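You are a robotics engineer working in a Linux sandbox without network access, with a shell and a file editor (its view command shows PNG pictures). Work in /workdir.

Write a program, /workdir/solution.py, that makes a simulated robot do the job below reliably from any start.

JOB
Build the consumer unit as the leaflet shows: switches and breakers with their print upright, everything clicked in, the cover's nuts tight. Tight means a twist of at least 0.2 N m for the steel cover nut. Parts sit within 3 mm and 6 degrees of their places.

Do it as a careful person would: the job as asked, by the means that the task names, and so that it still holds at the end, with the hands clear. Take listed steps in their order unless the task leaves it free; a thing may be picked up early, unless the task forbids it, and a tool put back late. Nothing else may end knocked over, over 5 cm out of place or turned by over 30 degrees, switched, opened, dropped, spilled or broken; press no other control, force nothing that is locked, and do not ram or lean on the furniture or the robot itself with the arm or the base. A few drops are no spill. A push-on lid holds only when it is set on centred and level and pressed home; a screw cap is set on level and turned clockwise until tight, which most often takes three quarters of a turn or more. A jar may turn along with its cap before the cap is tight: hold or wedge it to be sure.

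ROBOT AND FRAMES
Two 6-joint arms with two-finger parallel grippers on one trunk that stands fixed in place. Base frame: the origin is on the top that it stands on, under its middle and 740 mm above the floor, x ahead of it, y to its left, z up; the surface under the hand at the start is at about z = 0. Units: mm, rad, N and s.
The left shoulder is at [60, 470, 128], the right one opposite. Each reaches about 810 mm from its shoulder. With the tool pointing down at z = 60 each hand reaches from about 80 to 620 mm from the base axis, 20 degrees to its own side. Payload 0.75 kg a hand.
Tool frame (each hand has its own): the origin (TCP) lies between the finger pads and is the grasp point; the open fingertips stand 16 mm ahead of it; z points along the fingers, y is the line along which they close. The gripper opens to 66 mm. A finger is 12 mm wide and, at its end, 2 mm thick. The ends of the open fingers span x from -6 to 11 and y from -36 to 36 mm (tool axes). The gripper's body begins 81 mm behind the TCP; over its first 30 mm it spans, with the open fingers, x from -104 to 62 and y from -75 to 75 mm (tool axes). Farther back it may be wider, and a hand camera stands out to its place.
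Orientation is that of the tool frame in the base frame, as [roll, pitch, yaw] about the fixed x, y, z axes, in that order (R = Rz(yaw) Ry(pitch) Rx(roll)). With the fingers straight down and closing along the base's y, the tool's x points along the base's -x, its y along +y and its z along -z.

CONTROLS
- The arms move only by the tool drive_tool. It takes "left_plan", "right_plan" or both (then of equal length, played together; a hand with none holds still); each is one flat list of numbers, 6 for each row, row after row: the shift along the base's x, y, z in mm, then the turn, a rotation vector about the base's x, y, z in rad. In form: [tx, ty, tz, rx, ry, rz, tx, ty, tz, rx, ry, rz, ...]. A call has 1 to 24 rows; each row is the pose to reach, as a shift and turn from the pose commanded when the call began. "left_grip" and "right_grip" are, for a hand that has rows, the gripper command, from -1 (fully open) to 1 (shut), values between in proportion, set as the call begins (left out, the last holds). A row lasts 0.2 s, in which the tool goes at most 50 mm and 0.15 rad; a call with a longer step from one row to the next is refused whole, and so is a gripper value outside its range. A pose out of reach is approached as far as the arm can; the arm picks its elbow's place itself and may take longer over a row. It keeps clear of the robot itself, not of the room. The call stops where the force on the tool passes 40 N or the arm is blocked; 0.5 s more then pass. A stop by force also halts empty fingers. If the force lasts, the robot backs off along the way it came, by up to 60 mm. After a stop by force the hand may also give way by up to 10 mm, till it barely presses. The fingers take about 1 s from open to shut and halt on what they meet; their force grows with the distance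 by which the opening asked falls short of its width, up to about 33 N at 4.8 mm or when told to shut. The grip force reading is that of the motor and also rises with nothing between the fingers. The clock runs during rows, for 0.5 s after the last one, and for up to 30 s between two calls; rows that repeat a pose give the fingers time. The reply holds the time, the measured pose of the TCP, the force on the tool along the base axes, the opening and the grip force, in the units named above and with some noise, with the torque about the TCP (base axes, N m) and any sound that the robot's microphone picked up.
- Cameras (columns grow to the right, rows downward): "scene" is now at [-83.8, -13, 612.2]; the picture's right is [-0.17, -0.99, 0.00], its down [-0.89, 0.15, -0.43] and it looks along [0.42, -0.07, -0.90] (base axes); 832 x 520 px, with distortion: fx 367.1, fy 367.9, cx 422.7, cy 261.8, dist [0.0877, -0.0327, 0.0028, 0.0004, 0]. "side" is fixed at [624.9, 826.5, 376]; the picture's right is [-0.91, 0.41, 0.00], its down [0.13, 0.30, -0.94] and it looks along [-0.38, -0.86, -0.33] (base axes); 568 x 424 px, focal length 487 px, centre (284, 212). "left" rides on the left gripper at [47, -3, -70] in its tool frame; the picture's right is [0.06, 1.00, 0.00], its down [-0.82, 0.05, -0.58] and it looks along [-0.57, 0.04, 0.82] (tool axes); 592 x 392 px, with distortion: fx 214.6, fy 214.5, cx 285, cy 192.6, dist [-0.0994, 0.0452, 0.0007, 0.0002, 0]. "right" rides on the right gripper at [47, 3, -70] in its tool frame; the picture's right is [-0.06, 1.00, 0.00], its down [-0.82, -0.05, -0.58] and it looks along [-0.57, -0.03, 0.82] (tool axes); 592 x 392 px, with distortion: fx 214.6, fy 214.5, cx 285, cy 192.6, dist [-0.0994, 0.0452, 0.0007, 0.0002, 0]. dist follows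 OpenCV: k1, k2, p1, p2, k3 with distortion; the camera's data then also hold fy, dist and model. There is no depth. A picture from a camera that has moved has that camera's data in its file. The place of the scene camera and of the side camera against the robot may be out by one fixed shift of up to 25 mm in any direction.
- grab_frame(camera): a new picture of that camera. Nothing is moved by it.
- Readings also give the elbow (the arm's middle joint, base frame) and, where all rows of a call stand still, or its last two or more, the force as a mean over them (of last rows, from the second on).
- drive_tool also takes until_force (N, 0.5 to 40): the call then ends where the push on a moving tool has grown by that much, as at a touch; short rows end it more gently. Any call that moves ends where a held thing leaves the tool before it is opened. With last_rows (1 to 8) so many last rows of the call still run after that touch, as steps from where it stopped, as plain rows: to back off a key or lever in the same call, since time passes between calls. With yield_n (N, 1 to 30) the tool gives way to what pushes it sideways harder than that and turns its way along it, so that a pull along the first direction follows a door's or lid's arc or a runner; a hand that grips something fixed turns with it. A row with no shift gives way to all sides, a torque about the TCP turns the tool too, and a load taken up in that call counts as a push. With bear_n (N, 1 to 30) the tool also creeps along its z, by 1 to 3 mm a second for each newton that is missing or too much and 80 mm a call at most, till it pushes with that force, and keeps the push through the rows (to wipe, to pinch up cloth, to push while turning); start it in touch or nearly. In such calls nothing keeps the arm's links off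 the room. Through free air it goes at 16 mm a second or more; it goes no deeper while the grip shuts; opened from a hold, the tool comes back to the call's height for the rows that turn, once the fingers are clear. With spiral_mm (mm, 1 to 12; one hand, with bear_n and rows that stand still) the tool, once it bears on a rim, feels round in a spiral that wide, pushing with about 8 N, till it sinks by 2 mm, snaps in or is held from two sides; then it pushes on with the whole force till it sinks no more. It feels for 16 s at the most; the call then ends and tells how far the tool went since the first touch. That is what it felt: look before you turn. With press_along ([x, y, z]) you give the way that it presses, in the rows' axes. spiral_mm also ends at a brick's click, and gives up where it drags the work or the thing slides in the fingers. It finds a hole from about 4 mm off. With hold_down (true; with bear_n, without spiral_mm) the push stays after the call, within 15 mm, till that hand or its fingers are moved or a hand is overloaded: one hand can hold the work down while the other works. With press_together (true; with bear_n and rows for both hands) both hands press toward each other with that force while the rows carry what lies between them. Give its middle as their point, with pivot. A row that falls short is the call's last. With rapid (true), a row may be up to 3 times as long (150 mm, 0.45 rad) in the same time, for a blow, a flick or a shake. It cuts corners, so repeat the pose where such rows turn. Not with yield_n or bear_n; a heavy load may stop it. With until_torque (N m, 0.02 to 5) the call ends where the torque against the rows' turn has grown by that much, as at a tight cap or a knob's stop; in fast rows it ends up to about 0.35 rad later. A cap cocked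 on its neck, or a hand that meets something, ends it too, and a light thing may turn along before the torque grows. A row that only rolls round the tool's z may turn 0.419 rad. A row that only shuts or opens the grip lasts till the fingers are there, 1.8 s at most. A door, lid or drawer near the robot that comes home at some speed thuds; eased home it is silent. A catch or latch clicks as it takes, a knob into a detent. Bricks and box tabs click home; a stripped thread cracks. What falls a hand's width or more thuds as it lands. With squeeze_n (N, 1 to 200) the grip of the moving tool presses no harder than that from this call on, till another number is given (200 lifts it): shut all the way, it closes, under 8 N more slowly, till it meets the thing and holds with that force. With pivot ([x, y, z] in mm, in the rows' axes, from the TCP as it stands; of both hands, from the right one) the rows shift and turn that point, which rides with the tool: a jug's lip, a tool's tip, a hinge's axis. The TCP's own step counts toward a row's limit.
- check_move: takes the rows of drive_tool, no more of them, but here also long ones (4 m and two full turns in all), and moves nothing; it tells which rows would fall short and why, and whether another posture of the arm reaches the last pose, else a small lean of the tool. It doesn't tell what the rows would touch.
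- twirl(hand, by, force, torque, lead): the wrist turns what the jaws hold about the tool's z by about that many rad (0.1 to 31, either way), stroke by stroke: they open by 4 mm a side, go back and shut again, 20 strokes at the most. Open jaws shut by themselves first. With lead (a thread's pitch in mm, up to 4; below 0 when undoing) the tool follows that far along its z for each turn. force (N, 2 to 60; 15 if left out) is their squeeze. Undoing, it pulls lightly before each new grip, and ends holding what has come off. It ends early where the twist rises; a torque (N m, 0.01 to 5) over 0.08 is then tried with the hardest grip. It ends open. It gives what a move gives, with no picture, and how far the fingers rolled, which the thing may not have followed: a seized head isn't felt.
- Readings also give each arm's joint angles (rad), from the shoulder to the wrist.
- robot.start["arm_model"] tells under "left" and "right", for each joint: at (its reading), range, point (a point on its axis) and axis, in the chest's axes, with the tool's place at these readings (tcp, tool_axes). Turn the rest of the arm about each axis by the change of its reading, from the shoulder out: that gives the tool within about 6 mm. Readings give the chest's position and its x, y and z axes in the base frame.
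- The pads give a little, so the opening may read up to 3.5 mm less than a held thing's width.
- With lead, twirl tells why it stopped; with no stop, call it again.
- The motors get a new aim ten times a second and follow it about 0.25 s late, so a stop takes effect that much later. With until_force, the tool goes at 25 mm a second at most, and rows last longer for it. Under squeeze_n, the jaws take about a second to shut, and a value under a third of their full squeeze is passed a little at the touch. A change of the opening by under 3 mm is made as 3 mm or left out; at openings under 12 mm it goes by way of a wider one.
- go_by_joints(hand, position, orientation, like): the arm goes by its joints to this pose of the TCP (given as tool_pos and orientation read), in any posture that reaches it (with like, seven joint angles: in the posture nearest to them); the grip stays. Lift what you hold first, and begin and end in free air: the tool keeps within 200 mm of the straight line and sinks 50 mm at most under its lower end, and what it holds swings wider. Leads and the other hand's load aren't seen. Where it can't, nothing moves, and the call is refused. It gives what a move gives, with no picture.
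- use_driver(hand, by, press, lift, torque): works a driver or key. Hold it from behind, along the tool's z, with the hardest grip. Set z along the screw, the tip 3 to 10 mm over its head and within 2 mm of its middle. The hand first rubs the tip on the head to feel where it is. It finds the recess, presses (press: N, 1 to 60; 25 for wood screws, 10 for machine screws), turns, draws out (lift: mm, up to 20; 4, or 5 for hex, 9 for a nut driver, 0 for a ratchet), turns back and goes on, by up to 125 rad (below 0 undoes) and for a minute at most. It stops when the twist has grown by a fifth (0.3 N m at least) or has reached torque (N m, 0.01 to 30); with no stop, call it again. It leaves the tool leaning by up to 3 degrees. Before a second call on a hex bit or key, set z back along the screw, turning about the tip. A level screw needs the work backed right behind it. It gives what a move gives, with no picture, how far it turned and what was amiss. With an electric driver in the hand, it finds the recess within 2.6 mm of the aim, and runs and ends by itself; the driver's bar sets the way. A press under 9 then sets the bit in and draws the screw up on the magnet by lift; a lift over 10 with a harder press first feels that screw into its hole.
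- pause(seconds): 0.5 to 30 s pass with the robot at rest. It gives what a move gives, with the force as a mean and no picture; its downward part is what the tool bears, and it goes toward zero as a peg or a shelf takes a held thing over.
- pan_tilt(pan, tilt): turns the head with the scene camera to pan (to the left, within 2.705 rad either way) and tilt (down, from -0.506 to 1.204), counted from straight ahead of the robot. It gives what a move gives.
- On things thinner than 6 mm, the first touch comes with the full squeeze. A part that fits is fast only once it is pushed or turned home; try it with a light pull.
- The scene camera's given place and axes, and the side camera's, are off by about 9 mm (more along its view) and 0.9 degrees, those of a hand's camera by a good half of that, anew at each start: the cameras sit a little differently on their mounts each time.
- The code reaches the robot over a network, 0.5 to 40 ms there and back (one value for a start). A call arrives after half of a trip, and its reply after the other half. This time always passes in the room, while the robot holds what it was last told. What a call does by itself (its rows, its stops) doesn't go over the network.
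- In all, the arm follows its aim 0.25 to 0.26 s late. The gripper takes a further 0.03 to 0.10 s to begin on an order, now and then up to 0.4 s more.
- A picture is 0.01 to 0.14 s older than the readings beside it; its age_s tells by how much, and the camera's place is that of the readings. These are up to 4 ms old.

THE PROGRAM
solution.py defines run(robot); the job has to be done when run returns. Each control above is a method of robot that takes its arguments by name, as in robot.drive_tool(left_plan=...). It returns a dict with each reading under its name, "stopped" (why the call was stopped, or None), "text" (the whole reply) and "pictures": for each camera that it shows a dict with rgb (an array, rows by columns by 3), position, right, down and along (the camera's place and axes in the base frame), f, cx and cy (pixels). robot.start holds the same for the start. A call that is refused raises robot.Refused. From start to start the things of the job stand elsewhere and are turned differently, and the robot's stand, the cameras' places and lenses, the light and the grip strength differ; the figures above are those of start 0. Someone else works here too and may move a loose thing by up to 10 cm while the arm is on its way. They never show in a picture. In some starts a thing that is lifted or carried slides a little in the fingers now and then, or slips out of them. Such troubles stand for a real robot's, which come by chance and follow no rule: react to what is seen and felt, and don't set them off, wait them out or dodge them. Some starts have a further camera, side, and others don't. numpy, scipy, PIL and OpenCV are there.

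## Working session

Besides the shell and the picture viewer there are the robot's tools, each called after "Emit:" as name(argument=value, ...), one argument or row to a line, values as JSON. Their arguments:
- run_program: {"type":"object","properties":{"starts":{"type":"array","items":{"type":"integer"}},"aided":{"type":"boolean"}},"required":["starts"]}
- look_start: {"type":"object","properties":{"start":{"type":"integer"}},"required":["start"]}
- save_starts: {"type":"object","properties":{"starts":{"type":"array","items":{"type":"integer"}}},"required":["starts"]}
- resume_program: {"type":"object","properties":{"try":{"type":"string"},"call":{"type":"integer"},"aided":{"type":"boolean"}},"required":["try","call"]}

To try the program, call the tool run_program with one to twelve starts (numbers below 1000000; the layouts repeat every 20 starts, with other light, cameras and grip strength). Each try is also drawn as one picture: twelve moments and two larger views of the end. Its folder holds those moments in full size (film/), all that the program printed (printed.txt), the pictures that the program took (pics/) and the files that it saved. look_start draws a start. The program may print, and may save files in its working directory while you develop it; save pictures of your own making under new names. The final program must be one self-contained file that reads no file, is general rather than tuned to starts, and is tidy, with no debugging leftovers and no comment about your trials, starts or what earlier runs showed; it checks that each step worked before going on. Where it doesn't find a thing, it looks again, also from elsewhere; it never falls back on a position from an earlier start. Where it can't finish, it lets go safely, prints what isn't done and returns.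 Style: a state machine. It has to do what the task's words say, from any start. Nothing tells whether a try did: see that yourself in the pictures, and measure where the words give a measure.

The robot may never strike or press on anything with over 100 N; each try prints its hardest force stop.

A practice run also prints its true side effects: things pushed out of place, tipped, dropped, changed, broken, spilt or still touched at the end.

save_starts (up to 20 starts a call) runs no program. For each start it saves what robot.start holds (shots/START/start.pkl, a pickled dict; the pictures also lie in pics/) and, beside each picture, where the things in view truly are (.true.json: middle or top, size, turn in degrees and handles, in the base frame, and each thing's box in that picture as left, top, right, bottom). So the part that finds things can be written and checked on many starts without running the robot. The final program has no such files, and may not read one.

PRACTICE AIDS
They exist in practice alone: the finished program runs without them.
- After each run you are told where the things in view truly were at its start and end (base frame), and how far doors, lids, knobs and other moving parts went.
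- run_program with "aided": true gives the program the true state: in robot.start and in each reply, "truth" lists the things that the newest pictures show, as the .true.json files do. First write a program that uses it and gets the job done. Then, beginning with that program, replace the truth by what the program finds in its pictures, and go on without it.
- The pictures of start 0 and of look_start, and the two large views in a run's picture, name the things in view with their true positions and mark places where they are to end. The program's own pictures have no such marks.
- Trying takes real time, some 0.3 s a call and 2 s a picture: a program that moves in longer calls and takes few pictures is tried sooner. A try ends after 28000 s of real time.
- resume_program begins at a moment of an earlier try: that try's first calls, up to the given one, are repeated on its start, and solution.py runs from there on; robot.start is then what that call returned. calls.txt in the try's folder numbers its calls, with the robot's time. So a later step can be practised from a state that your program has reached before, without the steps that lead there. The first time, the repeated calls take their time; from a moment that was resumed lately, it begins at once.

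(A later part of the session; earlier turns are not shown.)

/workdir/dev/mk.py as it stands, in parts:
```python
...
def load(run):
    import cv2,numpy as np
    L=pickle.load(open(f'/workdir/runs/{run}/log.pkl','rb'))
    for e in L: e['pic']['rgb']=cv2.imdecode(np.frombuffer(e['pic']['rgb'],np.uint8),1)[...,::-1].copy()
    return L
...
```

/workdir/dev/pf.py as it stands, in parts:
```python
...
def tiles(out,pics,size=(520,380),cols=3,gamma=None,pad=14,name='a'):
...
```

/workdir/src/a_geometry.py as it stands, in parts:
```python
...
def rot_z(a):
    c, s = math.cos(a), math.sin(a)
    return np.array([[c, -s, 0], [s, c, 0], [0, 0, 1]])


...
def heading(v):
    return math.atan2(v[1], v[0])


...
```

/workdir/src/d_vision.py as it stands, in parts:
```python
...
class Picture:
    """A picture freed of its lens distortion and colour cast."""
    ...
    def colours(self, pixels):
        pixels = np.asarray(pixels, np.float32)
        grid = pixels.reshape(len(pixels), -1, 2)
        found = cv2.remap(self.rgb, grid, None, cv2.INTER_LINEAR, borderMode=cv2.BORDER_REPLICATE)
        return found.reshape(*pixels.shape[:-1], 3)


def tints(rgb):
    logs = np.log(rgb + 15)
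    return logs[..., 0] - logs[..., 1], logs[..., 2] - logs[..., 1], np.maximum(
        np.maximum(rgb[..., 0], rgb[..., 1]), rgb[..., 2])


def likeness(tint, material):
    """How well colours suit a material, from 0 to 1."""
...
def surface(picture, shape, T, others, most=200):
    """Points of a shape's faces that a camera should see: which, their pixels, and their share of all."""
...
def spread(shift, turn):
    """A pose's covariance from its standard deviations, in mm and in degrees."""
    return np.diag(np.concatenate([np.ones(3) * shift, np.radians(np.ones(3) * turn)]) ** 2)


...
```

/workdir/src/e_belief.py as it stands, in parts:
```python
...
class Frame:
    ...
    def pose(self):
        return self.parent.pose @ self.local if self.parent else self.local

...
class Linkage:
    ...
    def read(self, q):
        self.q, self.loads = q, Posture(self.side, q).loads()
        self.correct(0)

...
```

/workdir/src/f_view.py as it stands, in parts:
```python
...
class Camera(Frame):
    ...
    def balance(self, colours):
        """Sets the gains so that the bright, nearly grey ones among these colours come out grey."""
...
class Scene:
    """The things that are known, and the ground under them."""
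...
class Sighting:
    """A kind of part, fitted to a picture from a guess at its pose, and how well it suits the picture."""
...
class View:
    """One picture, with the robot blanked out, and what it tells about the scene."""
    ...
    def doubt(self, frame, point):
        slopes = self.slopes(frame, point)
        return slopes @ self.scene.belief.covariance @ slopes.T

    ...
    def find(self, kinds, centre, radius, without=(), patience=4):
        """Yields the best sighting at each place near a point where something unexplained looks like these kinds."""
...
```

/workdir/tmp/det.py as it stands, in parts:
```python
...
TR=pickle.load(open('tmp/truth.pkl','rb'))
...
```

View /workdir/tmp/a.png

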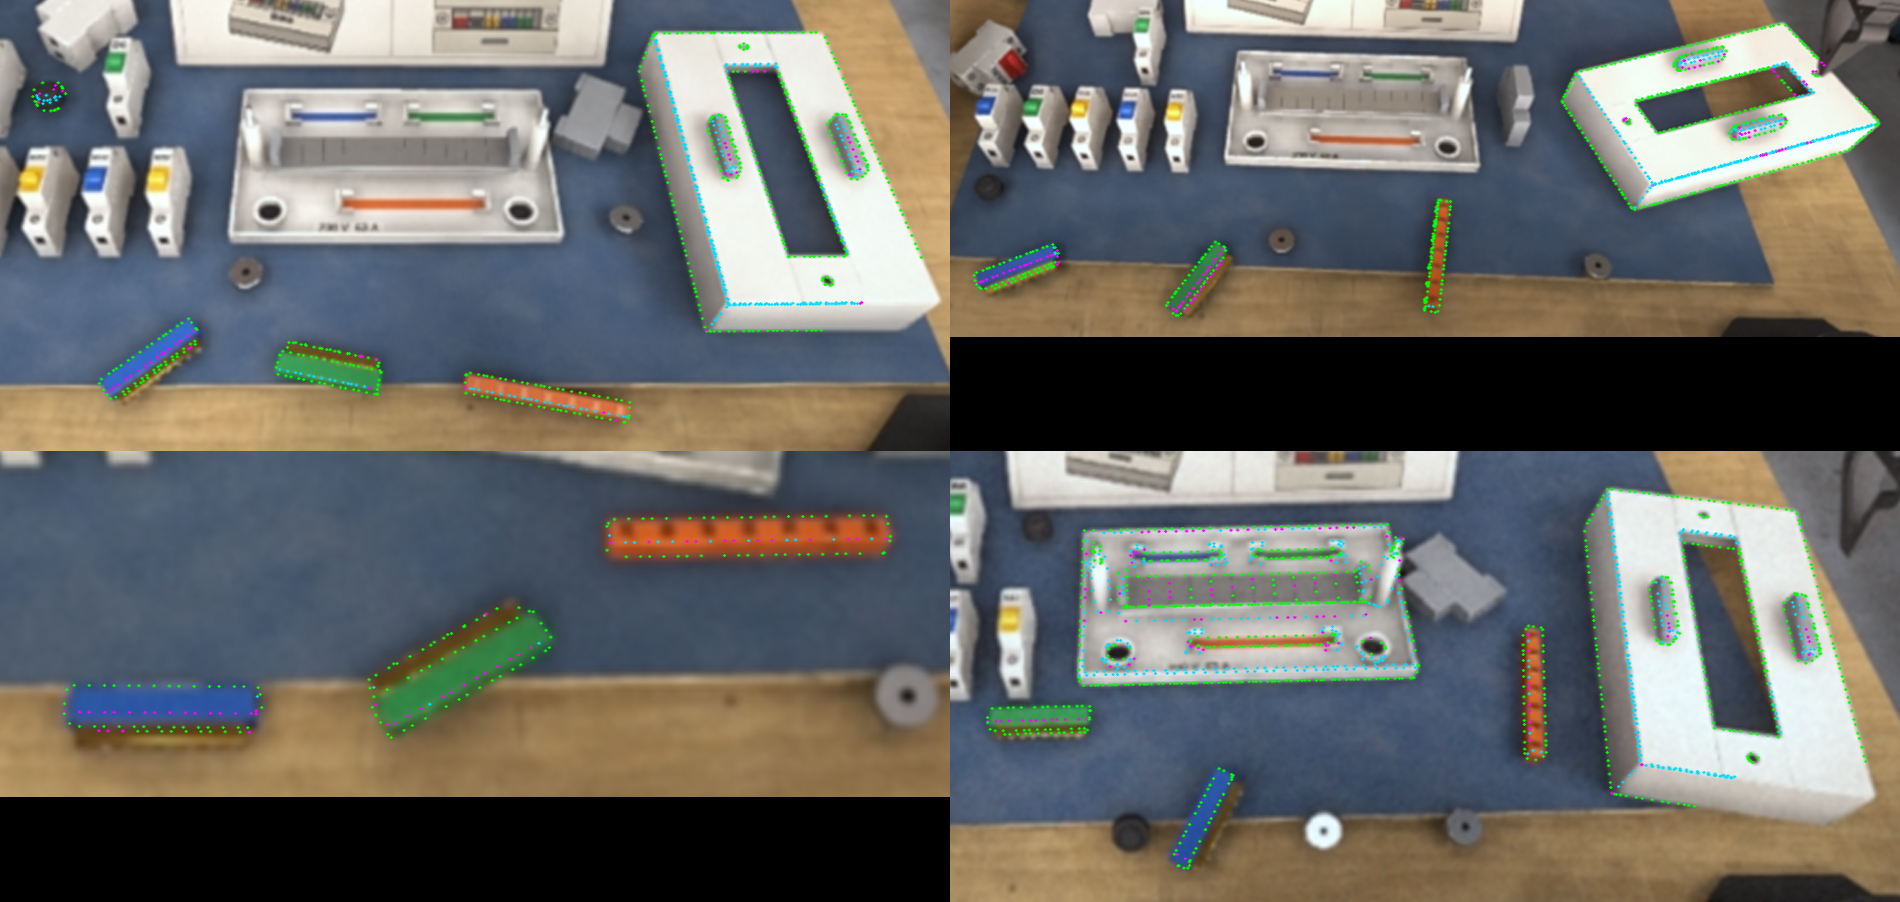

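```bash
cd /workdir; cat dev/pf.py dev/k0.py dev/k1.py dev/mont.py; cat > dev/watch.py <<'E'
"""wall-clock watchdog for dev runs"""
import os,sys,threading,time,faulthandler
def watchdog(seconds):
    def bark():
        t=time.time()
        ev=threading.Event(); ev.wait(seconds)
        with open('watchdog.txt','w') as f:
            f.write('watchdog\n'); f.flush(); faulthandler.dump_traceback(f)
        os._exit(3)
    threading.Thread(target=bark,daemon=True).start()
E
cat > solution.py <<'E'
def run(robot):
    print('nothing done')
E
head -40 tmp/truth.txt
```

```text
"""parametric joint edge fit (exec'd in the src namespace)"""
from mont import montage
def tool_of(e,h): return pose(Rotation.from_euler('xyz',e['read'][h+'_orientation']).as_matrix(),e['read'][h+'_tool_pos'])
def indexed(solids,pitch):
    S=Shape(solids,pitch); rows=[]; o=0
    for c,_ in solids:
        for (a,b),_,_ in facets(c)[1]:
            ia=o+int(np.argmin(norm(c-a,axis=1))); ib=o+int(np.argmin(norm(c-b,axis=1))); n=max(1,round(norm(b-a)/pitch))
            rows+=[(ia,ib,(i+.5)/n) for i in range(n)]
        o+=len(c)
    rows=np.array(rows); A,B,t=rows[:,0].astype(int),rows[:,1].astype(int),rows[:,2:]
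    k=S.distance(S.corners[A]*(1-t)+S.corners[B]*t)>-0.05
    if k.sum()!=len(S.edge):
        from scipy.spatial import cKDTree
        k=cKDTree(S.corners[A]*(1-t)+S.corners[B]*t).query(S.edge)[1]
    S.A,S.B,S.t=A[k],B[k],t[k]; return S
class Res: pass
def pfit(models,p,free,obs,G,Gcov,reaches,psig=2.0,pitch=1.2,most=700,G0=None,quiet=False,only=None,inner=1.0):
    """models: name->solids(p); obs: (picture, group, [(model name, offset pose)], others); G: group->pose in camera"""
    p=dict(p); p0=dict(p); keys=list(G); G0=G0 or dict(G); n=len(free); N=n+6*len(keys)
    for reach in reaches:
        S={m:indexed(f(p),pitch) for m,f in models.items()}; D={}
        for m,f in models.items():
            D[m]=np.stack([(np.vstack([c for c,_ in f({**p,k:p[k]+.01})])-S[m].corners)/.01 for k in free],-1) if n else np.zeros((len(S[m].corners),3,0))
        items=[]
        for pic,g,placed,others in obs:
            for i,(m,off) in enumerate(placed):
                oth=[(S[a],G[g]@b) for j,(a,b) in enumerate(placed) if j!=i]+list(others)
                o=Outline(pic,S[m],G[g]@off,oth,2.0,most)
                if len(o)<5: continue
                o.weight=np.where(o.weight<1,o.weight*inner,1.)*(only(o.points) if only else 1)+1e-9
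                s=S[m]; w=o.which; dP=D[m][s.A[w]]*(1-s.t[w])[...,None]+D[m][s.B[w]]*s.t[w][...,None]
                items.append((pic,g,o,apply(off,o.points),np.einsum('ij,njk->nik',off[:3,:3],dP),*o.candidates(pic,reach)))
        dp=np.zeros(n)
        for width in np.geomspace(reach*.6,max(.7,reach/5),5):
            H=np.zeros((N,N)); b=np.zeros(N); out=[]
            for pic,g,o,P0,dP,places,scores in items:
                T=G[g]; P=P0+dP@dp; arm=P@T[:3,:3].T; X=arm+T[:3,3]; flat=X[:,:2]/X[:,2:]
                bs=np.column_stack([o.normal,-(o.normal*flat).sum(1)])*(pic.f/X[:,2:])
                off=((flat*pic.f+pic.centre-o.pixels)*o.normal).sum(1); miss=places-off[:,None]
                bel=scores*np.exp(-.5*(miss/width)**2); w=bel/(bel.sum(1,keepdims=True)+.08)*o.weight[:,None]
                J=np.hstack([np.einsum('ni,nik->nk',bs@T[:3,:3],dP),bs,np.cross(arm,bs)]); k=n+6*keys.index(g); ix=np.r_[0:n,k:k+6]
                H[np.ix_(ix,ix)]+=J.T@(J*w.sum(1)[:,None]); b[ix]+=J.T@(w*miss).sum(1)
                f=Res(); f.outline=Res(); f.pose=T; f.pic=pic; f.hits=np.minimum(1,(scores*np.exp(-.5*miss**2)).max(1)/.35); f.outline=type('O',(),dict(points=P,weight=o.weight,__len__=lambda s:len(s.points)))(); f.g=g
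                f.rms=((w*miss**2).sum(),w.sum()); out.append(f)
            H[:n,:n]+=np.eye(n)/psig**2; b[:n]+=np.array([p0[k]-p[k] for k in free]).reshape(-1)/psig**2-dp/psig**2
            for i,g in enumerate(keys):
                k=slice(n+6*i,n+6*i+6); I=np.linalg.inv(Gcov[g] if isinstance(Gcov,dict) else Gcov); H[k,k]+=I; b[k]+=I@difference(G0[g],G[g])
            x=np.linalg.solve(H,b); dp+=x[:n]
            for i,g in enumerate(keys): G[g]=nudged(G[g],x[n+6*i:n+6*i+6])
        for k,d in zip(free,dp): p[k]+=d
        if not quiet: print('reach',reach,'match %.2f'%(sum(f.hits@f.outline.weight for f in out)/sum(f.outline.weight.sum() for f in out)),'rms %.2f'%math.sqrt(sum(f.rms[0] for f in out)/sum(f.rms[1] for f in out)))
    sd=np.sqrt(np.diag(np.linalg.inv(H)))[:n]
    if not quiet: print(', '.join(f'{k}={p[k]:.2f}({s:.2f})' for k,s in zip(free,sd)))
    return p,G,out
def show(out,pics,sc=1.5,cols=2,crop=None,gamma=None):
    ims=[]
    for pic in pics:
        if gamma:
            import copy; q=copy.copy(pic); q.rgb=(np.clip(pic.rgb,0,255)/255)**gamma*255
        else: q=pic
        ims.append(mk.overlay(q,[f for f in out if f.pic is pic],sc,crop))
    montage(ims,cols=cols,labels=[getattr(p,'tag','') for p in pics])
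def cov(mm,deg): return np.diag([mm**2]*3+[radians(deg)**2]*3)
_mounts={}
def mount_of(run,h,L):
    if (run,h) not in _mounts:
        fits=[]
        for e in [e for e in L if e['cam']==h and e['read'][h+'_grasp_force']<5][:5]:
            pic=Picture(e['pic']); fits.append(find_fingers(pic,e['read'][h+'_gripper_width'],inverse(pic.given)@tool_of(e,h)))
        fits.sort(key=lambda f:-f.match); _mounts[run,h]=fits[0].pose
        print(run,h,[(round(f.match,2),inverse(f.pose)[:3,3].round(1).tolist()) for f in fits[:3]])
    return _mounts[run,h]
def hand_pic(run,L,i,gains=(1,1,1)):
    e=L[i]; h=e['cam']; pic=Picture(e['pic'],gains); pic.tag=f'{run[:3]}_{run[9:]} {i}'; pic.e=e
    if h in('left','right'):
        M=mount_of(run,h,L); pic.blank_out([(fingers(e['read'][h+'_gripper_width']),M)],3); pic.cam=tool_of(e,h)@inverse(M); pic.mount=M
    else: pic.cam=pic.given
    return pic
def tiles(out,pics,size=(520,380),cols=3,gamma=None,pad=14,name='a'):
    ims=[]
    for pic in pics:
        fs=[f for f in out if f.pic is pic and len(f.outline)]
        if not fs: continue
        a=np.vstack([pic.project(apply(f.pose,f.outline.points)) for f in fs]); lo=np.maximum(a.min(0)-pad,0); hi=np.minimum(a.max(0)+pad,(pic.width,pic.height))
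        sc=min(size[0]/(hi-lo)[0],size[1]/(hi-lo)[1],6)
        import copy; q=copy.copy(pic)
        if gamma: q.rgb=(np.clip(pic.rgb,0,255)/255)**gamma*255
        ims.append(cv2.copyMakeBorder(mk.overlay(q,fs,sc,(*lo,*hi))[:size[1],:size[0]],0,0,0,0,0))
    montage(ims,cols=cols,labels=[getattr(p,'tag','') for p in pics],out=f'/workdir/tmp/{name}.png')
"""first exploration helpers"""
import numpy as np, pickle, cv2, math
from scipy.spatial.transform import Rotation as Rot
SIDE={'left':1,'right':-1}
def Rx(a): c,s=math.cos(a),math.sin(a); return np.array([[1,0,0],[0,c,-s],[0,s,c]])
def Ry(a): c,s=math.cos(a),math.sin(a); return np.array([[c,0,s],[0,1,0],[-s,0,c]])
def Rz(a): c,s=math.cos(a),math.sin(a); return np.array([[c,-s,0],[s,c,0],[0,0,1]])
def pose(R=None,p=(0,0,0)):
    T=np.eye(4)
    if R is not None: T[:3,:3]=R
    T[:3,3]=p; return T
def inv(T): return pose(T[:3,:3].T,-T[:3,:3].T@T[:3,3])
def rotvec(R): return Rot.from_matrix(R).as_rotvec()
def rotm(v): return Rot.from_rotvec(v).as_matrix()
TOOL0=np.array([[0,0,1],[0,1,0],[-1,0,0.]])
def fk(hand,q):
    s=SIDE[hand]; q=np.asarray(q,float)
    if len(q)==7: q=np.delete(q,2)
    R=Rz(-s*q[0])@Ry(q[1]); p=np.array([60,s*470,128.])+R@[60,0,300]
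    R=R@Ry(q[2]-math.pi/2); p=p+R@[300,0,0]
    R=R@Rx(-s*q[3])@Ry(q[4])@Rx(-s*q[5]); p=p+R@[199.7,0,0]
    return pose(R@TOOL0,p)
def ik(hand,T):
    s=SIDE[hand]; w=T[:3,3]-199.7*T[:3,2]-[60,s*470,128.]
    az=math.atan2(w[1],w[0]); r=math.hypot(w[0],w[1]); d=math.hypot(r,w[2]); a=math.hypot(60,300); b=300
    if d>a+b-1: return None
    al=math.acos((a*a+d*d-b*b)/(2*a*d)); be=math.acos((a*a+b*b-d*d)/(2*a*b))
    el=math.atan2(w[2],r)+al
    q1=math.atan2(300,60)-el; pit=-el+math.pi-be; q2=pit-q1+math.pi/2
    M=(Rz(az)@Ry(pit)).T@T[:3,:3]@TOOL0.T
    q4=math.acos(np.clip(M[0,0],-1,1)); q3=math.atan2(M[1,0],-M[2,0]); q5=math.atan2(M[0,1],M[0,2])
    return np.array([-s*az,q1,q2,-s*q3,q4,-s*q5])
def tool_R(yaw=0,lean=0,side=0):
    "yaw: heading that camera looks toward; lean>0: fingers point toward heading"
    return Rz(yaw)@Ry(-lean)@Rx(side)@np.diag([-1,1,-1.])
class Rig:
    def __init__(s,robot):
        s.r=robot; s.last=robot.start; s.cmd={h:s.meas(h) for h in SIDE}; s.log=[]; s.truth=robot.start.get('truth')
    def meas(s,h): return pose(Rot.from_euler('xyz',s.last[h+'_orientation']).as_matrix(),s.last[h+'_tool_pos'])
    def show(s,h,tag=''):
        M=s.meas(h); C=s.cmd[h]
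        print(tag,'t',s.last['t'],h,'pos',M[:3,3].round(1),'err',(M[:3,3]-C[:3,3]).round(1),np.degrees(rotvec(M[:3,:3]@C[:3,:3].T)).round(1),'F',s.last[h+'_force'],'w',s.last[h+'_gripper_width'],s.last[h+'_grasp_force'],'stop',s.last['stopped'],[l for l in s.last['text'].split('\n') if 'sound' in l or 'hear' in l])
    def move(s,h,T,grip=None,speed=40,turn=0.14,hold=0,**kw):
        while True:
            C=s.cmd[h]; d=T[:3,3]-C[:3,3]; v=rotvec(T[:3,:3]@C[:3,:3].T)
            n=max(1,math.ceil(np.linalg.norm(d)/speed),math.ceil(np.linalg.norm(v)/turn)); m=min(n,24-hold)
            rows=[np.r_[d,v]*(i+1)/n for i in range(m)]
            if m==n: rows+=[rows[-1]]*hold
            a={h+'_plan':[float(x) for r in rows for x in r]}
            if grip is not None: a[h+'_grip']=float(grip)
            s.last=s.r.drive_tool(**a,**kw)
            s.cmd[h]=pose(rotm(rows[-1][3:])@C[:3,:3],C[:3,3]+rows[-1][:3])
            if s.last['stopped']: s.cmd[h]=s.meas(h); return s.last
            if m==n: return s.last
    def jump(s,h,T):
        q=ik(h,T)
        s.last=s.r.go_by_joints(hand=h,position=[float(x) for x in T[:3,3]],orientation=[float(x) for x in Rot.from_matrix(T[:3,:3]).as_euler('xyz')],like=[float(x) for x in np.insert(q,2,0)])
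        s.cmd[h]=T.copy()
    def snap(s,cam,tag=''):
        r=s.r.grab_frame(camera=cam); p=dict(r['pictures'][cam])
        e=dict(p); e['rgb']=cv2.imencode('.png',p['rgb'][...,::-1])[1].tobytes()
        s.log.append(dict(cam=cam,tag=tag,pic=e,read={k:v for k,v in s.last.items() if k not in('pictures','text','arm_model')},cmd={h:s.cmd[h].copy() for h in SIDE},truth=r.get('truth'),text=r['text']))
        return p
    def save(s): pickle.dump(s.log,open('log.pkl','wb'))
    def thing(s,name):
        return [t for t in s.truth if name in t['name']]
def load(run):
    L=pickle.load(open(f'/workdir/runs/{run}/log.pkl','rb'))
    for e in L: e['pic']['rgb']=cv2.imdecode(np.frombuffer(e['pic']['rgb'],np.uint8),1)[...,::-1].copy()
    return L

r=math.radians
class Rig2(Rig):
    def __init__(s,robot):
        super().__init__(robot); s.known={}
    def upd(s):
        if s.last.get('truth'): s.truth=s.last['truth']
    def near(s,name,p):
        c=[t for t in (s.last.get('truth') or s.truth) if name in t['name']]
        if not c: return None
        return min(c,key=lambda t:np.linalg.norm(np.array(t['centre'])[:2]-np.array(p)[:2]))
    def rep(s,h,tag,name=None):
        M=s.meas(h); C=s.cmd[h]; t=s.near(name,M[:3,3]) if name else None; b=s.near('base',M[:3,3])
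        snd=[l for l in s.last['text'].split('\n') if 'sound' in l or 'hear' in l or 'click' in l]
        print(tag,'t%.0f'%s.last['t'],'pos',M[:3,3].round(1),'err',(M[:3,3]-C[:3,3]).round(1),'F',s.last[h+'_force'],'w',s.last[h+'_gripper_width'],s.last[h+'_grasp_force'],s.last['stopped'] or '',snd or '',
              (t['centre'],t['yaw'],t['tilt']) if t else '',(b['centre'][:2],b['yaw']) if b else '')
    def settle(s,h,T,n=2,grip=None):
        s.move(h,T,grip=grip)
        for i in range(n):
            M=s.meas(h); C=s.cmd[h]; d=T[:3,3]-M[:3,3]; v=rotvec(T[:3,:3]@M[:3,:3].T)
            s.move(h,pose(rotm(v)@C[:3,:3],C[:3,3]+d))
    def by(s,h,d,**kw):
        T=s.cmd[h].copy(); T[:3,3]+=d; return s.move(h,T,**kw)
    def grip(s,h,g,**kw):
        return s.move(h,s.cmd[h],grip=g,hold=3,**kw)
    def servo(s,h,name,want,yaw=None,n=4,period=360):
        for i in range(n):
            t=s.near(name,s.meas(h)[:3,3]); d=np.array(want)-t['centre']; C=s.cmd[h]
            a=0 if yaw is None else r((yaw-t['yaw']+period/2)%period-period/2)
            if np.abs(d).max()<0.9 and abs(a)<r(1.1): break
            s.move(h,pose(Rz(a)@C[:3,:3],C[:3,3]+d)); s.rep(h,' servo',name)
def basepose(g):
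    b=g.near('base',(0,0)); return pose(Rz(r(b['yaw'])),[*b['centre'][:2],9]),b['yaw']
def at(B,p): return B[:3,:3]@np.array(p,float)+B[:3,3]
import sys; sys.path.insert(0,'/workdir/dev')
import numpy as np,cv2,pickle
def montage(ims,out='/workdir/tmp/a.png',cols=2,labels=None):
    h=max(i.shape[0] for i in ims); w=max(i.shape[1] for i in ims); rows=-(-len(ims)//cols)
    M=np.zeros((rows*h,cols*w,3),np.uint8)
    for k,i in enumerate(ims):
        i=np.ascontiguousarray(i).copy()
        if labels: cv2.putText(i,str(labels[k]),(4,16),0,0.55,(255,255,0),2)
        M[k//cols*h:k//cols*h+i.shape[0],k%cols*w:k%cols*w+i.shape[1]]=i
    cv2.imwrite(out,M[...,::-1])
if __name__=='__main__':
    from k0 import load
    L=load(sys.argv[1]); idx=eval(sys.argv[2]); sc=float(sys.argv[3]) if len(sys.argv)>3 else 1; cols=int(sys.argv[4]) if len(sys.argv)>4 else 2
    crop=eval(sys.argv[5]) if len(sys.argv)>5 else (0,0,2000,2000)
    montage([cv2.resize(L[i]['pic']['rgb'][crop[1]:crop[3],crop[0]:crop[2]],None,fx=sc,fy=sc,interpolation=cv2.INTER_CUBIC if sc>=1 else cv2.INTER_AREA) for i in idx],cols=cols,labels=[f"{i} {L[i]['tag']}" for i in idx])
--- start 0
   black trip switch [531.0, 280.0, 27.0] [35.0, 82.0, 74.0] 68.0 90 [9.0, 44.0] 
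   blue breaker [310.0, 354.0, 46.0] [17.0, 82.0, 74.0] -89.0 0 [9.0, 83.0] 
   blue breaker [313.0, 204.0, 46.0] [17.0, 82.0, 74.0] -89.0 0 [9.0, 83.0] 
   blue neutral bar [175.0, 149.0, 15.0] [80.0, 12.0, 25.0] -49.0 90 [9.0, 21.0] 
   cable grommet [436.0, 289.0, 20.0] [28.0, 28.0, 21.0] 113.0 0 [9.0, 30.0] 
   cable grommet [493.0, 415.0, 14.0] [28.0, 28.0, 21.0] -176.0 90 [-3.0, 30.0] 
   consumer unit base [367.0, -35.0, 52.0] [280.0, 160.0, 85.0] -89.0 0 [9.0, 94.0] 
   green breaker [311.0, 304.0, 46.0] [17.0, 82.0, 74.0] -89.0 0 [9.0, 83.0] 
   green breaker [438.0, 211.0, 46.0] [17.0, 82.0, 74.0] -89.0 0 [9.0, 83.0] 
   green earth bar [174.0, 14.0, 15.0] [80.0, 12.0, 25.0] 79.0 90 [9.0, 21.0] 
   grey blanking module [420.0, -227.0, 18.0] [17.0, 82.0, 66.0] -128.0 90 [9.0, 26.0] 
   orange busbar [154.0, -149.0, 13.0] [124.0, 12.0, 14.0] -99.0 20 [0.0, 25.0] 
   red main switch [435.0, 341.0, 46.0] [35.0, 82.0, 74.0] -89.0 0 [9.0, 83.0] 
   white front cover [353.0, -360.0, 43.0] [280.0, 160.0, 68.0] 1.0 0 [9.0, 77.0] 
   yellow breaker [312.0, 254.0, 46.0] [17.0, 82.0, 74.0] -89.0 0 [9.0, 83.0] 
   yellow breaker [314.0, 154.0, 46.0] [17.0, 82.0, 74.0] -89.0 0 [9.0, 83.0] 
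--- start 1
   black trip switch [288.0, 385.0, 25.0] [35.0, 82.0, 74.0] 89.0 89 [0.0, 50.0] 
   blue breaker [362.0, 181.0, 46.0] [17.0, 82.0, 74.0] -91.0 0 [9.0, 83.0] 
   blue breaker [365.0, 331.0, 46.0] [17.0, 82.0, 74.0] -91.0 0 [9.0, 83.0] 
   blue neutral bar [196.0, 66.0, 13.0] [80.0, 12.0, 25.0] 156.0 86 [0.0, 27.0] 
   cable grommet [242.0, 238.0, 20.0] [28.0, 28.0, 21.0] -144.0 0 [9.0, 30.0] 
   cable grommet [578.0, 180.0, 20.0] [28.0, 28.0, 21.0] -42.0 0 [9.0, 30.0] 
   consumer unit base [409.0, -60.0, 52.0] [280.0, 160.0, 85.0] -91.0 0 [9.0, 94.0] 
   green breaker [364.0, 281.0, 46.0] [17.0, 82.0, 74.0] -91.0 0 [9.0, 83.0] 
   green breaker [487.0, 184.0, 46.0] [17.0, 82.0, 74.0] -91.0 0 [9.0, 83.0] 
   green earth bar [202.0, -194.0, 15.0] [80.0, 12.0, 25.0] -107.0 90 [9.0, 21.0] 
   grey blanking module [406.0, -245.0, 42.0] [17.0, 82.0, 66.0] -91.0 0 [9.0, 75.0] 
   orange busbar [255.0, -33.0, 16.0] [124.0, 12.0, 14.0] -35.0 0 [9.0, 23.0] 
   red main switch [565.0, 261.0, 27.0] [35.0, 82.0, 74.0] 90.0 90 [9.0, 44.0] 
   white front cover [328.0, -436.0, 43.0] [280.0, 160.0, 68.0] -135.0 0 [9.0, 77.0] 
   yellow breaker [362.0, 131.0, 46.0] [17.0, 82.0, 74.0] -91.0 0 [9.0, 83.0] 
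   yellow breaker [363.0, 231.0, 46.0] [17.0, 82.0, 74.0] -91.0 0 [9.0, 83.0] 
--- start 2
   black trip switch [566.0, 231.0, 27.0] [35.0, 82.0, 74.0] 8.0 90 [9.0, 44.0] 
   blue breaker [363.0, 187.0, 46.0] [17.0, 82.0, 74.0] -91.0 0 [9.0, 83.0] 
   blue breaker [366.0, 337.0, 46.0] [17.0, 82.0, 74.0] -91.0 0 [9.0, 83.0] 
   blue neutral bar [197.0, 285.0, 12.0] [80.0, 12.0, 25.0] -67.0 104 [-2.0, 25.0] 
   cable grommet [290.0, 338.0, 20.0] [28.0, 28.0, 21.0] 75.0 0 [9.0, 30.0] 
```

```bash
cd /workdir; export OMP_NUM_THREADS=1; cat > tmp/t.py <<'E'
import sys; sys.path.insert(0,'dev'); import mk, cv2, numpy as np
ims=[mk.load(r)[0]['pic']['rgb'] for r in ('005_start0','005_start2','005_start11','005_start13')]
cv2.imwrite('tmp/a.png',np.vstack([np.hstack(ims[:2]),np.hstack(ims[2:])])[...,::-1])
E
timeout 100 python3 tmp/t.py
```

```text
(no output)
```

View /workdir/tmp/a.png

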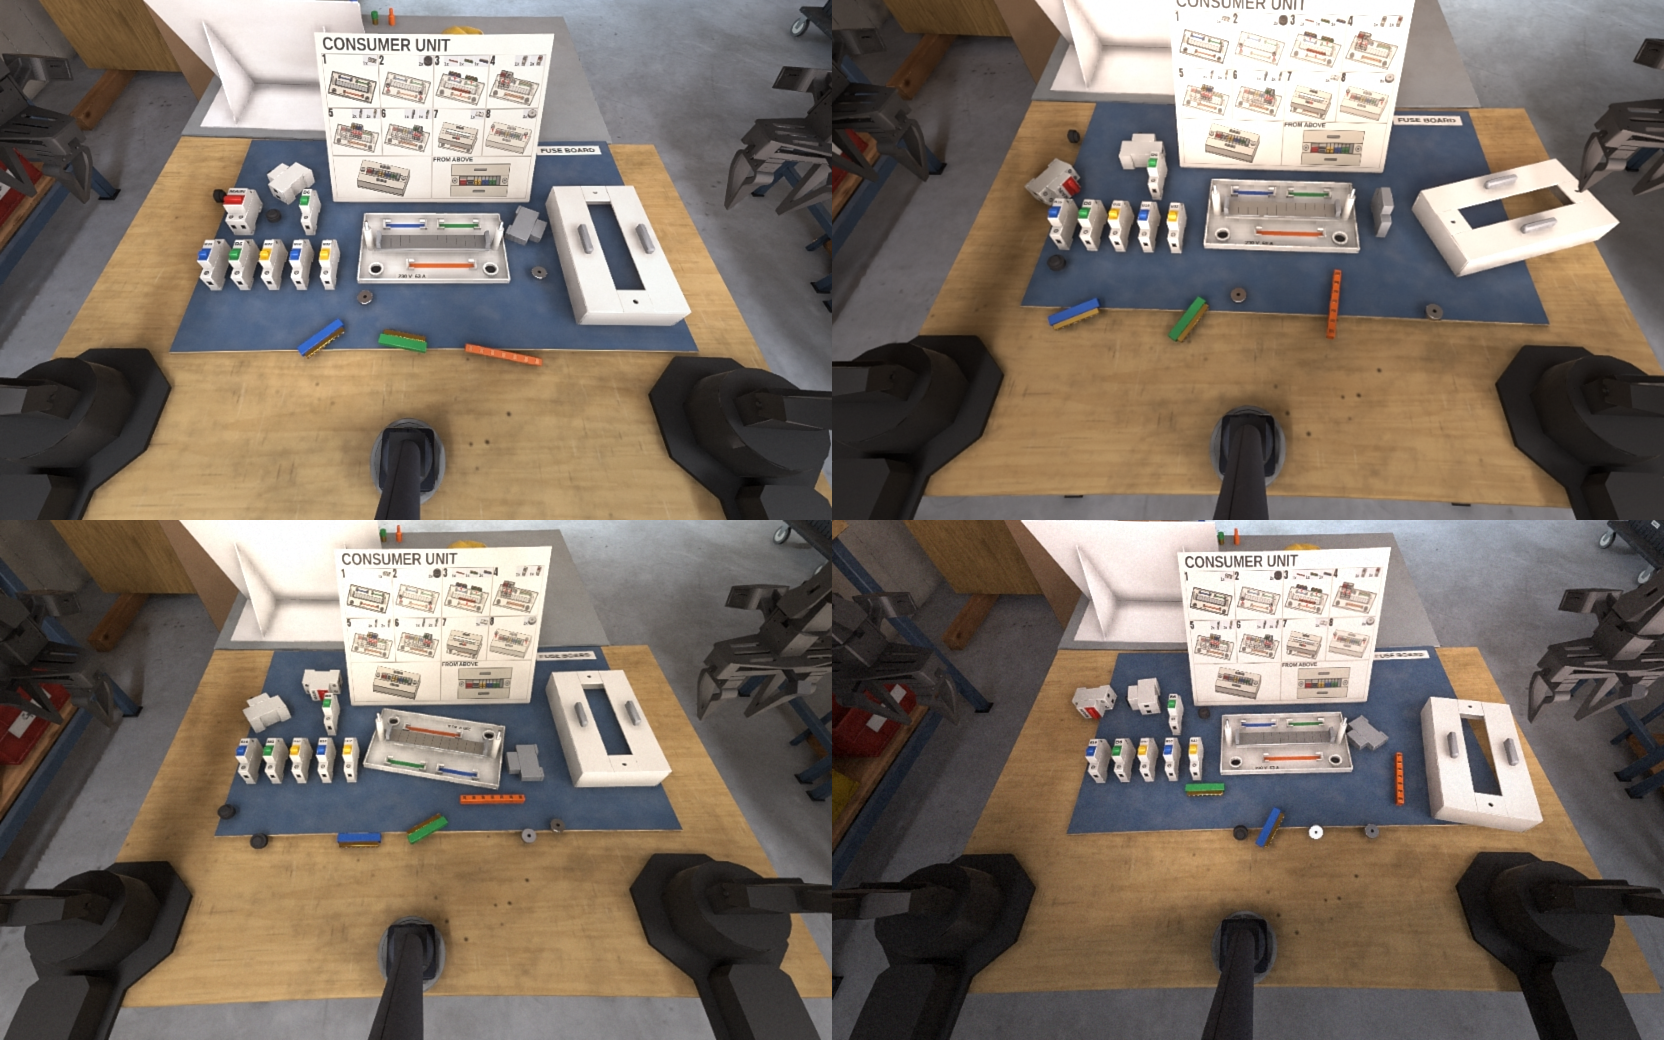

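```bash
cd /workdir; export OMP_NUM_THREADS=1 OPENBLAS_NUM_THREADS=1; cat > tmp/t.py <<'E'
import sys; sys.argv=sys.argv[:1]; __name__='x'
exec(open('tmp/det.py').read())
P=[];F=[]
for run in ('005_start0','005_start2','005_start11','005_start13'):
    L=mk.load(run); e=L[0]; shot=e['pic']
    scene=Scene(); pic=Picture(shot); cam=Camera(scene.belief,'scene',pic.given,spread(16,1)); cam.balance(pic.rgb[::3,::3].reshape(-1,3))
    v=View(scene,cam,shot,[]); t=time.time()
    r=next(v.find([BENCH],np.array([385.,0]),700,patience=1),None)
    print(run,cam.gains.round(2),'%.1f'%(time.time()-t),[(round(s.score/1000),s.guess[:2,3].round(),round(math.degrees(heading(s.guess[:,0]))),round(s.fit.match,2),round(s.colour,2)) for s in getattr(v,'tried',[])][:3])
    b=[t for t in TR[int(run.split('start')[1])%20] if 'base' in t['name']][0]
    T=pose(rot_z(radians(b['yaw'])),(*b['centre'][:2],9))
    for kind,G in ((BASE,T),(BENCH,pose(rot_z(-pi/2),T[:3,3]))):
        t=time.time(); s=Sighting(v,kind,G,spread(16,3)+v.doubt(None,T[:3,3]),[]); s.fit.pic=v.picture; F.append(s.fit)
        w,px,_=surface(v.picture,kind.shape,s.fit.pose,[]); pa=kind.shape.face_paint[w]; ti=tints(v.picture.colours(px)); lk=likeness(ti,pa)
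        print('  ',kind.name,'%.2f s'%(time.time()-t),round(s.fit.match,2),round(s.colour,2),[(list(MATERIALS)[m],int((pa==m).sum()),round(float(lk[pa==m].mean()),2),[round(float(np.median(x[pa==m])),2) for x in ti]) for m in np.unique(pa)])
    P.append(v.picture)
tiles(F,P,(800,450),2)
E
timeout 300 python3 tmp/t.py
```

```text
load 2.7
005_start0 [0.98 1.   0.99] 0.8 [(128, array([339.,  78.]), -110, np.float64(0.49), 0.62), (105, array([383., -84.]), -90, np.float64(0.75), 0.63), (91, array([296., -54.]), -120, np.float64(0.37), 0.55)]
   base 0.19 s 0.92 0.82 [('white', 85, 0.96, [0.02, -0.03, 196.16]), ('grey', 6, 0.94, [0.01, 0.0, 161.32]), ('rail', 36, 0.99, [0.03, -0.03, 134.55]), ('black', 7, 0.68, [0.04, -0.01, 49.29]), ('steel', 1, 1.0, [-0.01, -0.01, 194.99]), ('orange', 21, 0.8, [0.52, -0.38, 210.23]), ('green', 7, 0.6, [-0.32, -0.3, 132.53]), ('blue', 10, 0.33, [-0.09, 0.22, 159.95])]
   bench 0.15 s 0.75 0.63 [('white', 51, 0.85, [0.02, -0.04, 230.86]), ('mat', 123, 0.49, [-0.11, 0.13, 131.26]), ('wood', 1, 0.53, [0.09, -0.15, 163.51])]
005_start2 [0.96 1.   1.02] 0.9 [(138, array([397.,  49.]), -130, np.float64(0.17), 0.49), (110, array([ 430., -132.]), -90, np.float64(0.77), 0.62), (102, array([431.,  21.]), -100, np.float64(0.77), 0.62)]
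   base 0.20 s 0.9 0.68 [('white', 83, 0.92, [0.04, -0.04, 179.33]), ('grey', 6, 0.83, [0.02, -0.01, 159.72]), ('rail', 36, 0.69, [0.07, -0.07, 146.27]), ('black', 7, 0.49, [0.07, -0.04, 44.98]), ('steel', 1, 1.0, [-0.0, -0.01, 208.11]), ('orange', 21, 0.72, [0.52, -0.35, 184.52]), ('green', 7, 0.42, [-0.24, -0.25, 127.22]), ('blue', 10, 0.16, [-0.03, 0.17, 132.55])]
   bench 0.19 s 0.77 0.62 [('white', 51, 0.82, [-0.04, -0.03, 253.51]), ('mat', 123, 0.55, [-0.11, 0.17, 101.92]), ('wood', 1, 0.1, [0.04, -0.01, 74.65])]
005_start11 [0.98 1.   1.  ] 0.1 []
   base 0.34 s 0.85 0.54 [('white', 77, 0.82, [0.03, -0.06, 180.75]), ('grey', 8, 0.6, [0.02, -0.04, 127.61]), ('rail', 37, 0.42, [0.07, -0.11, 125.39]), ('black', 13, 0.29, [0.06, -0.08, 85.51]), ('steel', 3, 0.96, [-0.0, -0.01, 185.83]), ('orange', 20, 0.44, [0.34, -0.2, 162.3]), ('green', 10, 0.56, [-0.32, -0.32, 122.69]), ('blue', 10, 0.2, [-0.1, 0.25, 119.83])]
   bench 0.18 s 0.71 0.46 [('white', 51, 0.64, [0.04, -0.08, 235.96]), ('mat', 123, 0.39, [-0.03, 0.05, 110.39]), ('wood', 1, 0.08, [0.04, 0.01, 61.85])]
005_start13 [0.93 1.   1.02] 1.3 [(188, array([384., -27.]), -100, np.float64(0.76), 0.68), (134, array([576., -16.]), -110, np.float64(0.32), 0.65), (127, array([ 478., -142.]), -80, np.float64(0.76), 0.68)]
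   base 0.19 s 0.92 0.75 [('white', 82, 0.97, [0.01, -0.02, 180.84]), ('grey', 8, 0.97, [0.01, 0.02, 127.37]), ('rail', 36, 1.0, [0.02, -0.02, 124.35]), ('black', 7, 0.57, [0.05, -0.01, 46.13]), ('steel', 1, 0.99, [-0.02, 0.0, 203.42]), ('orange', 21, 0.63, [0.46, -0.32, 193.12]), ('green', 7, 0.36, [-0.24, -0.23, 129.83]), ('blue', 10, 0.2, [-0.08, 0.22, 147.13])]
   bench 0.17 s 0.76 0.68 [('white', 51, 0.9, [-0.0, -0.02, 227.89]), ('mat', 123, 0.55, [-0.13, 0.18, 118.2]), ('wood', 1, 0.51, [0.09, -0.14, 110.87])]
```

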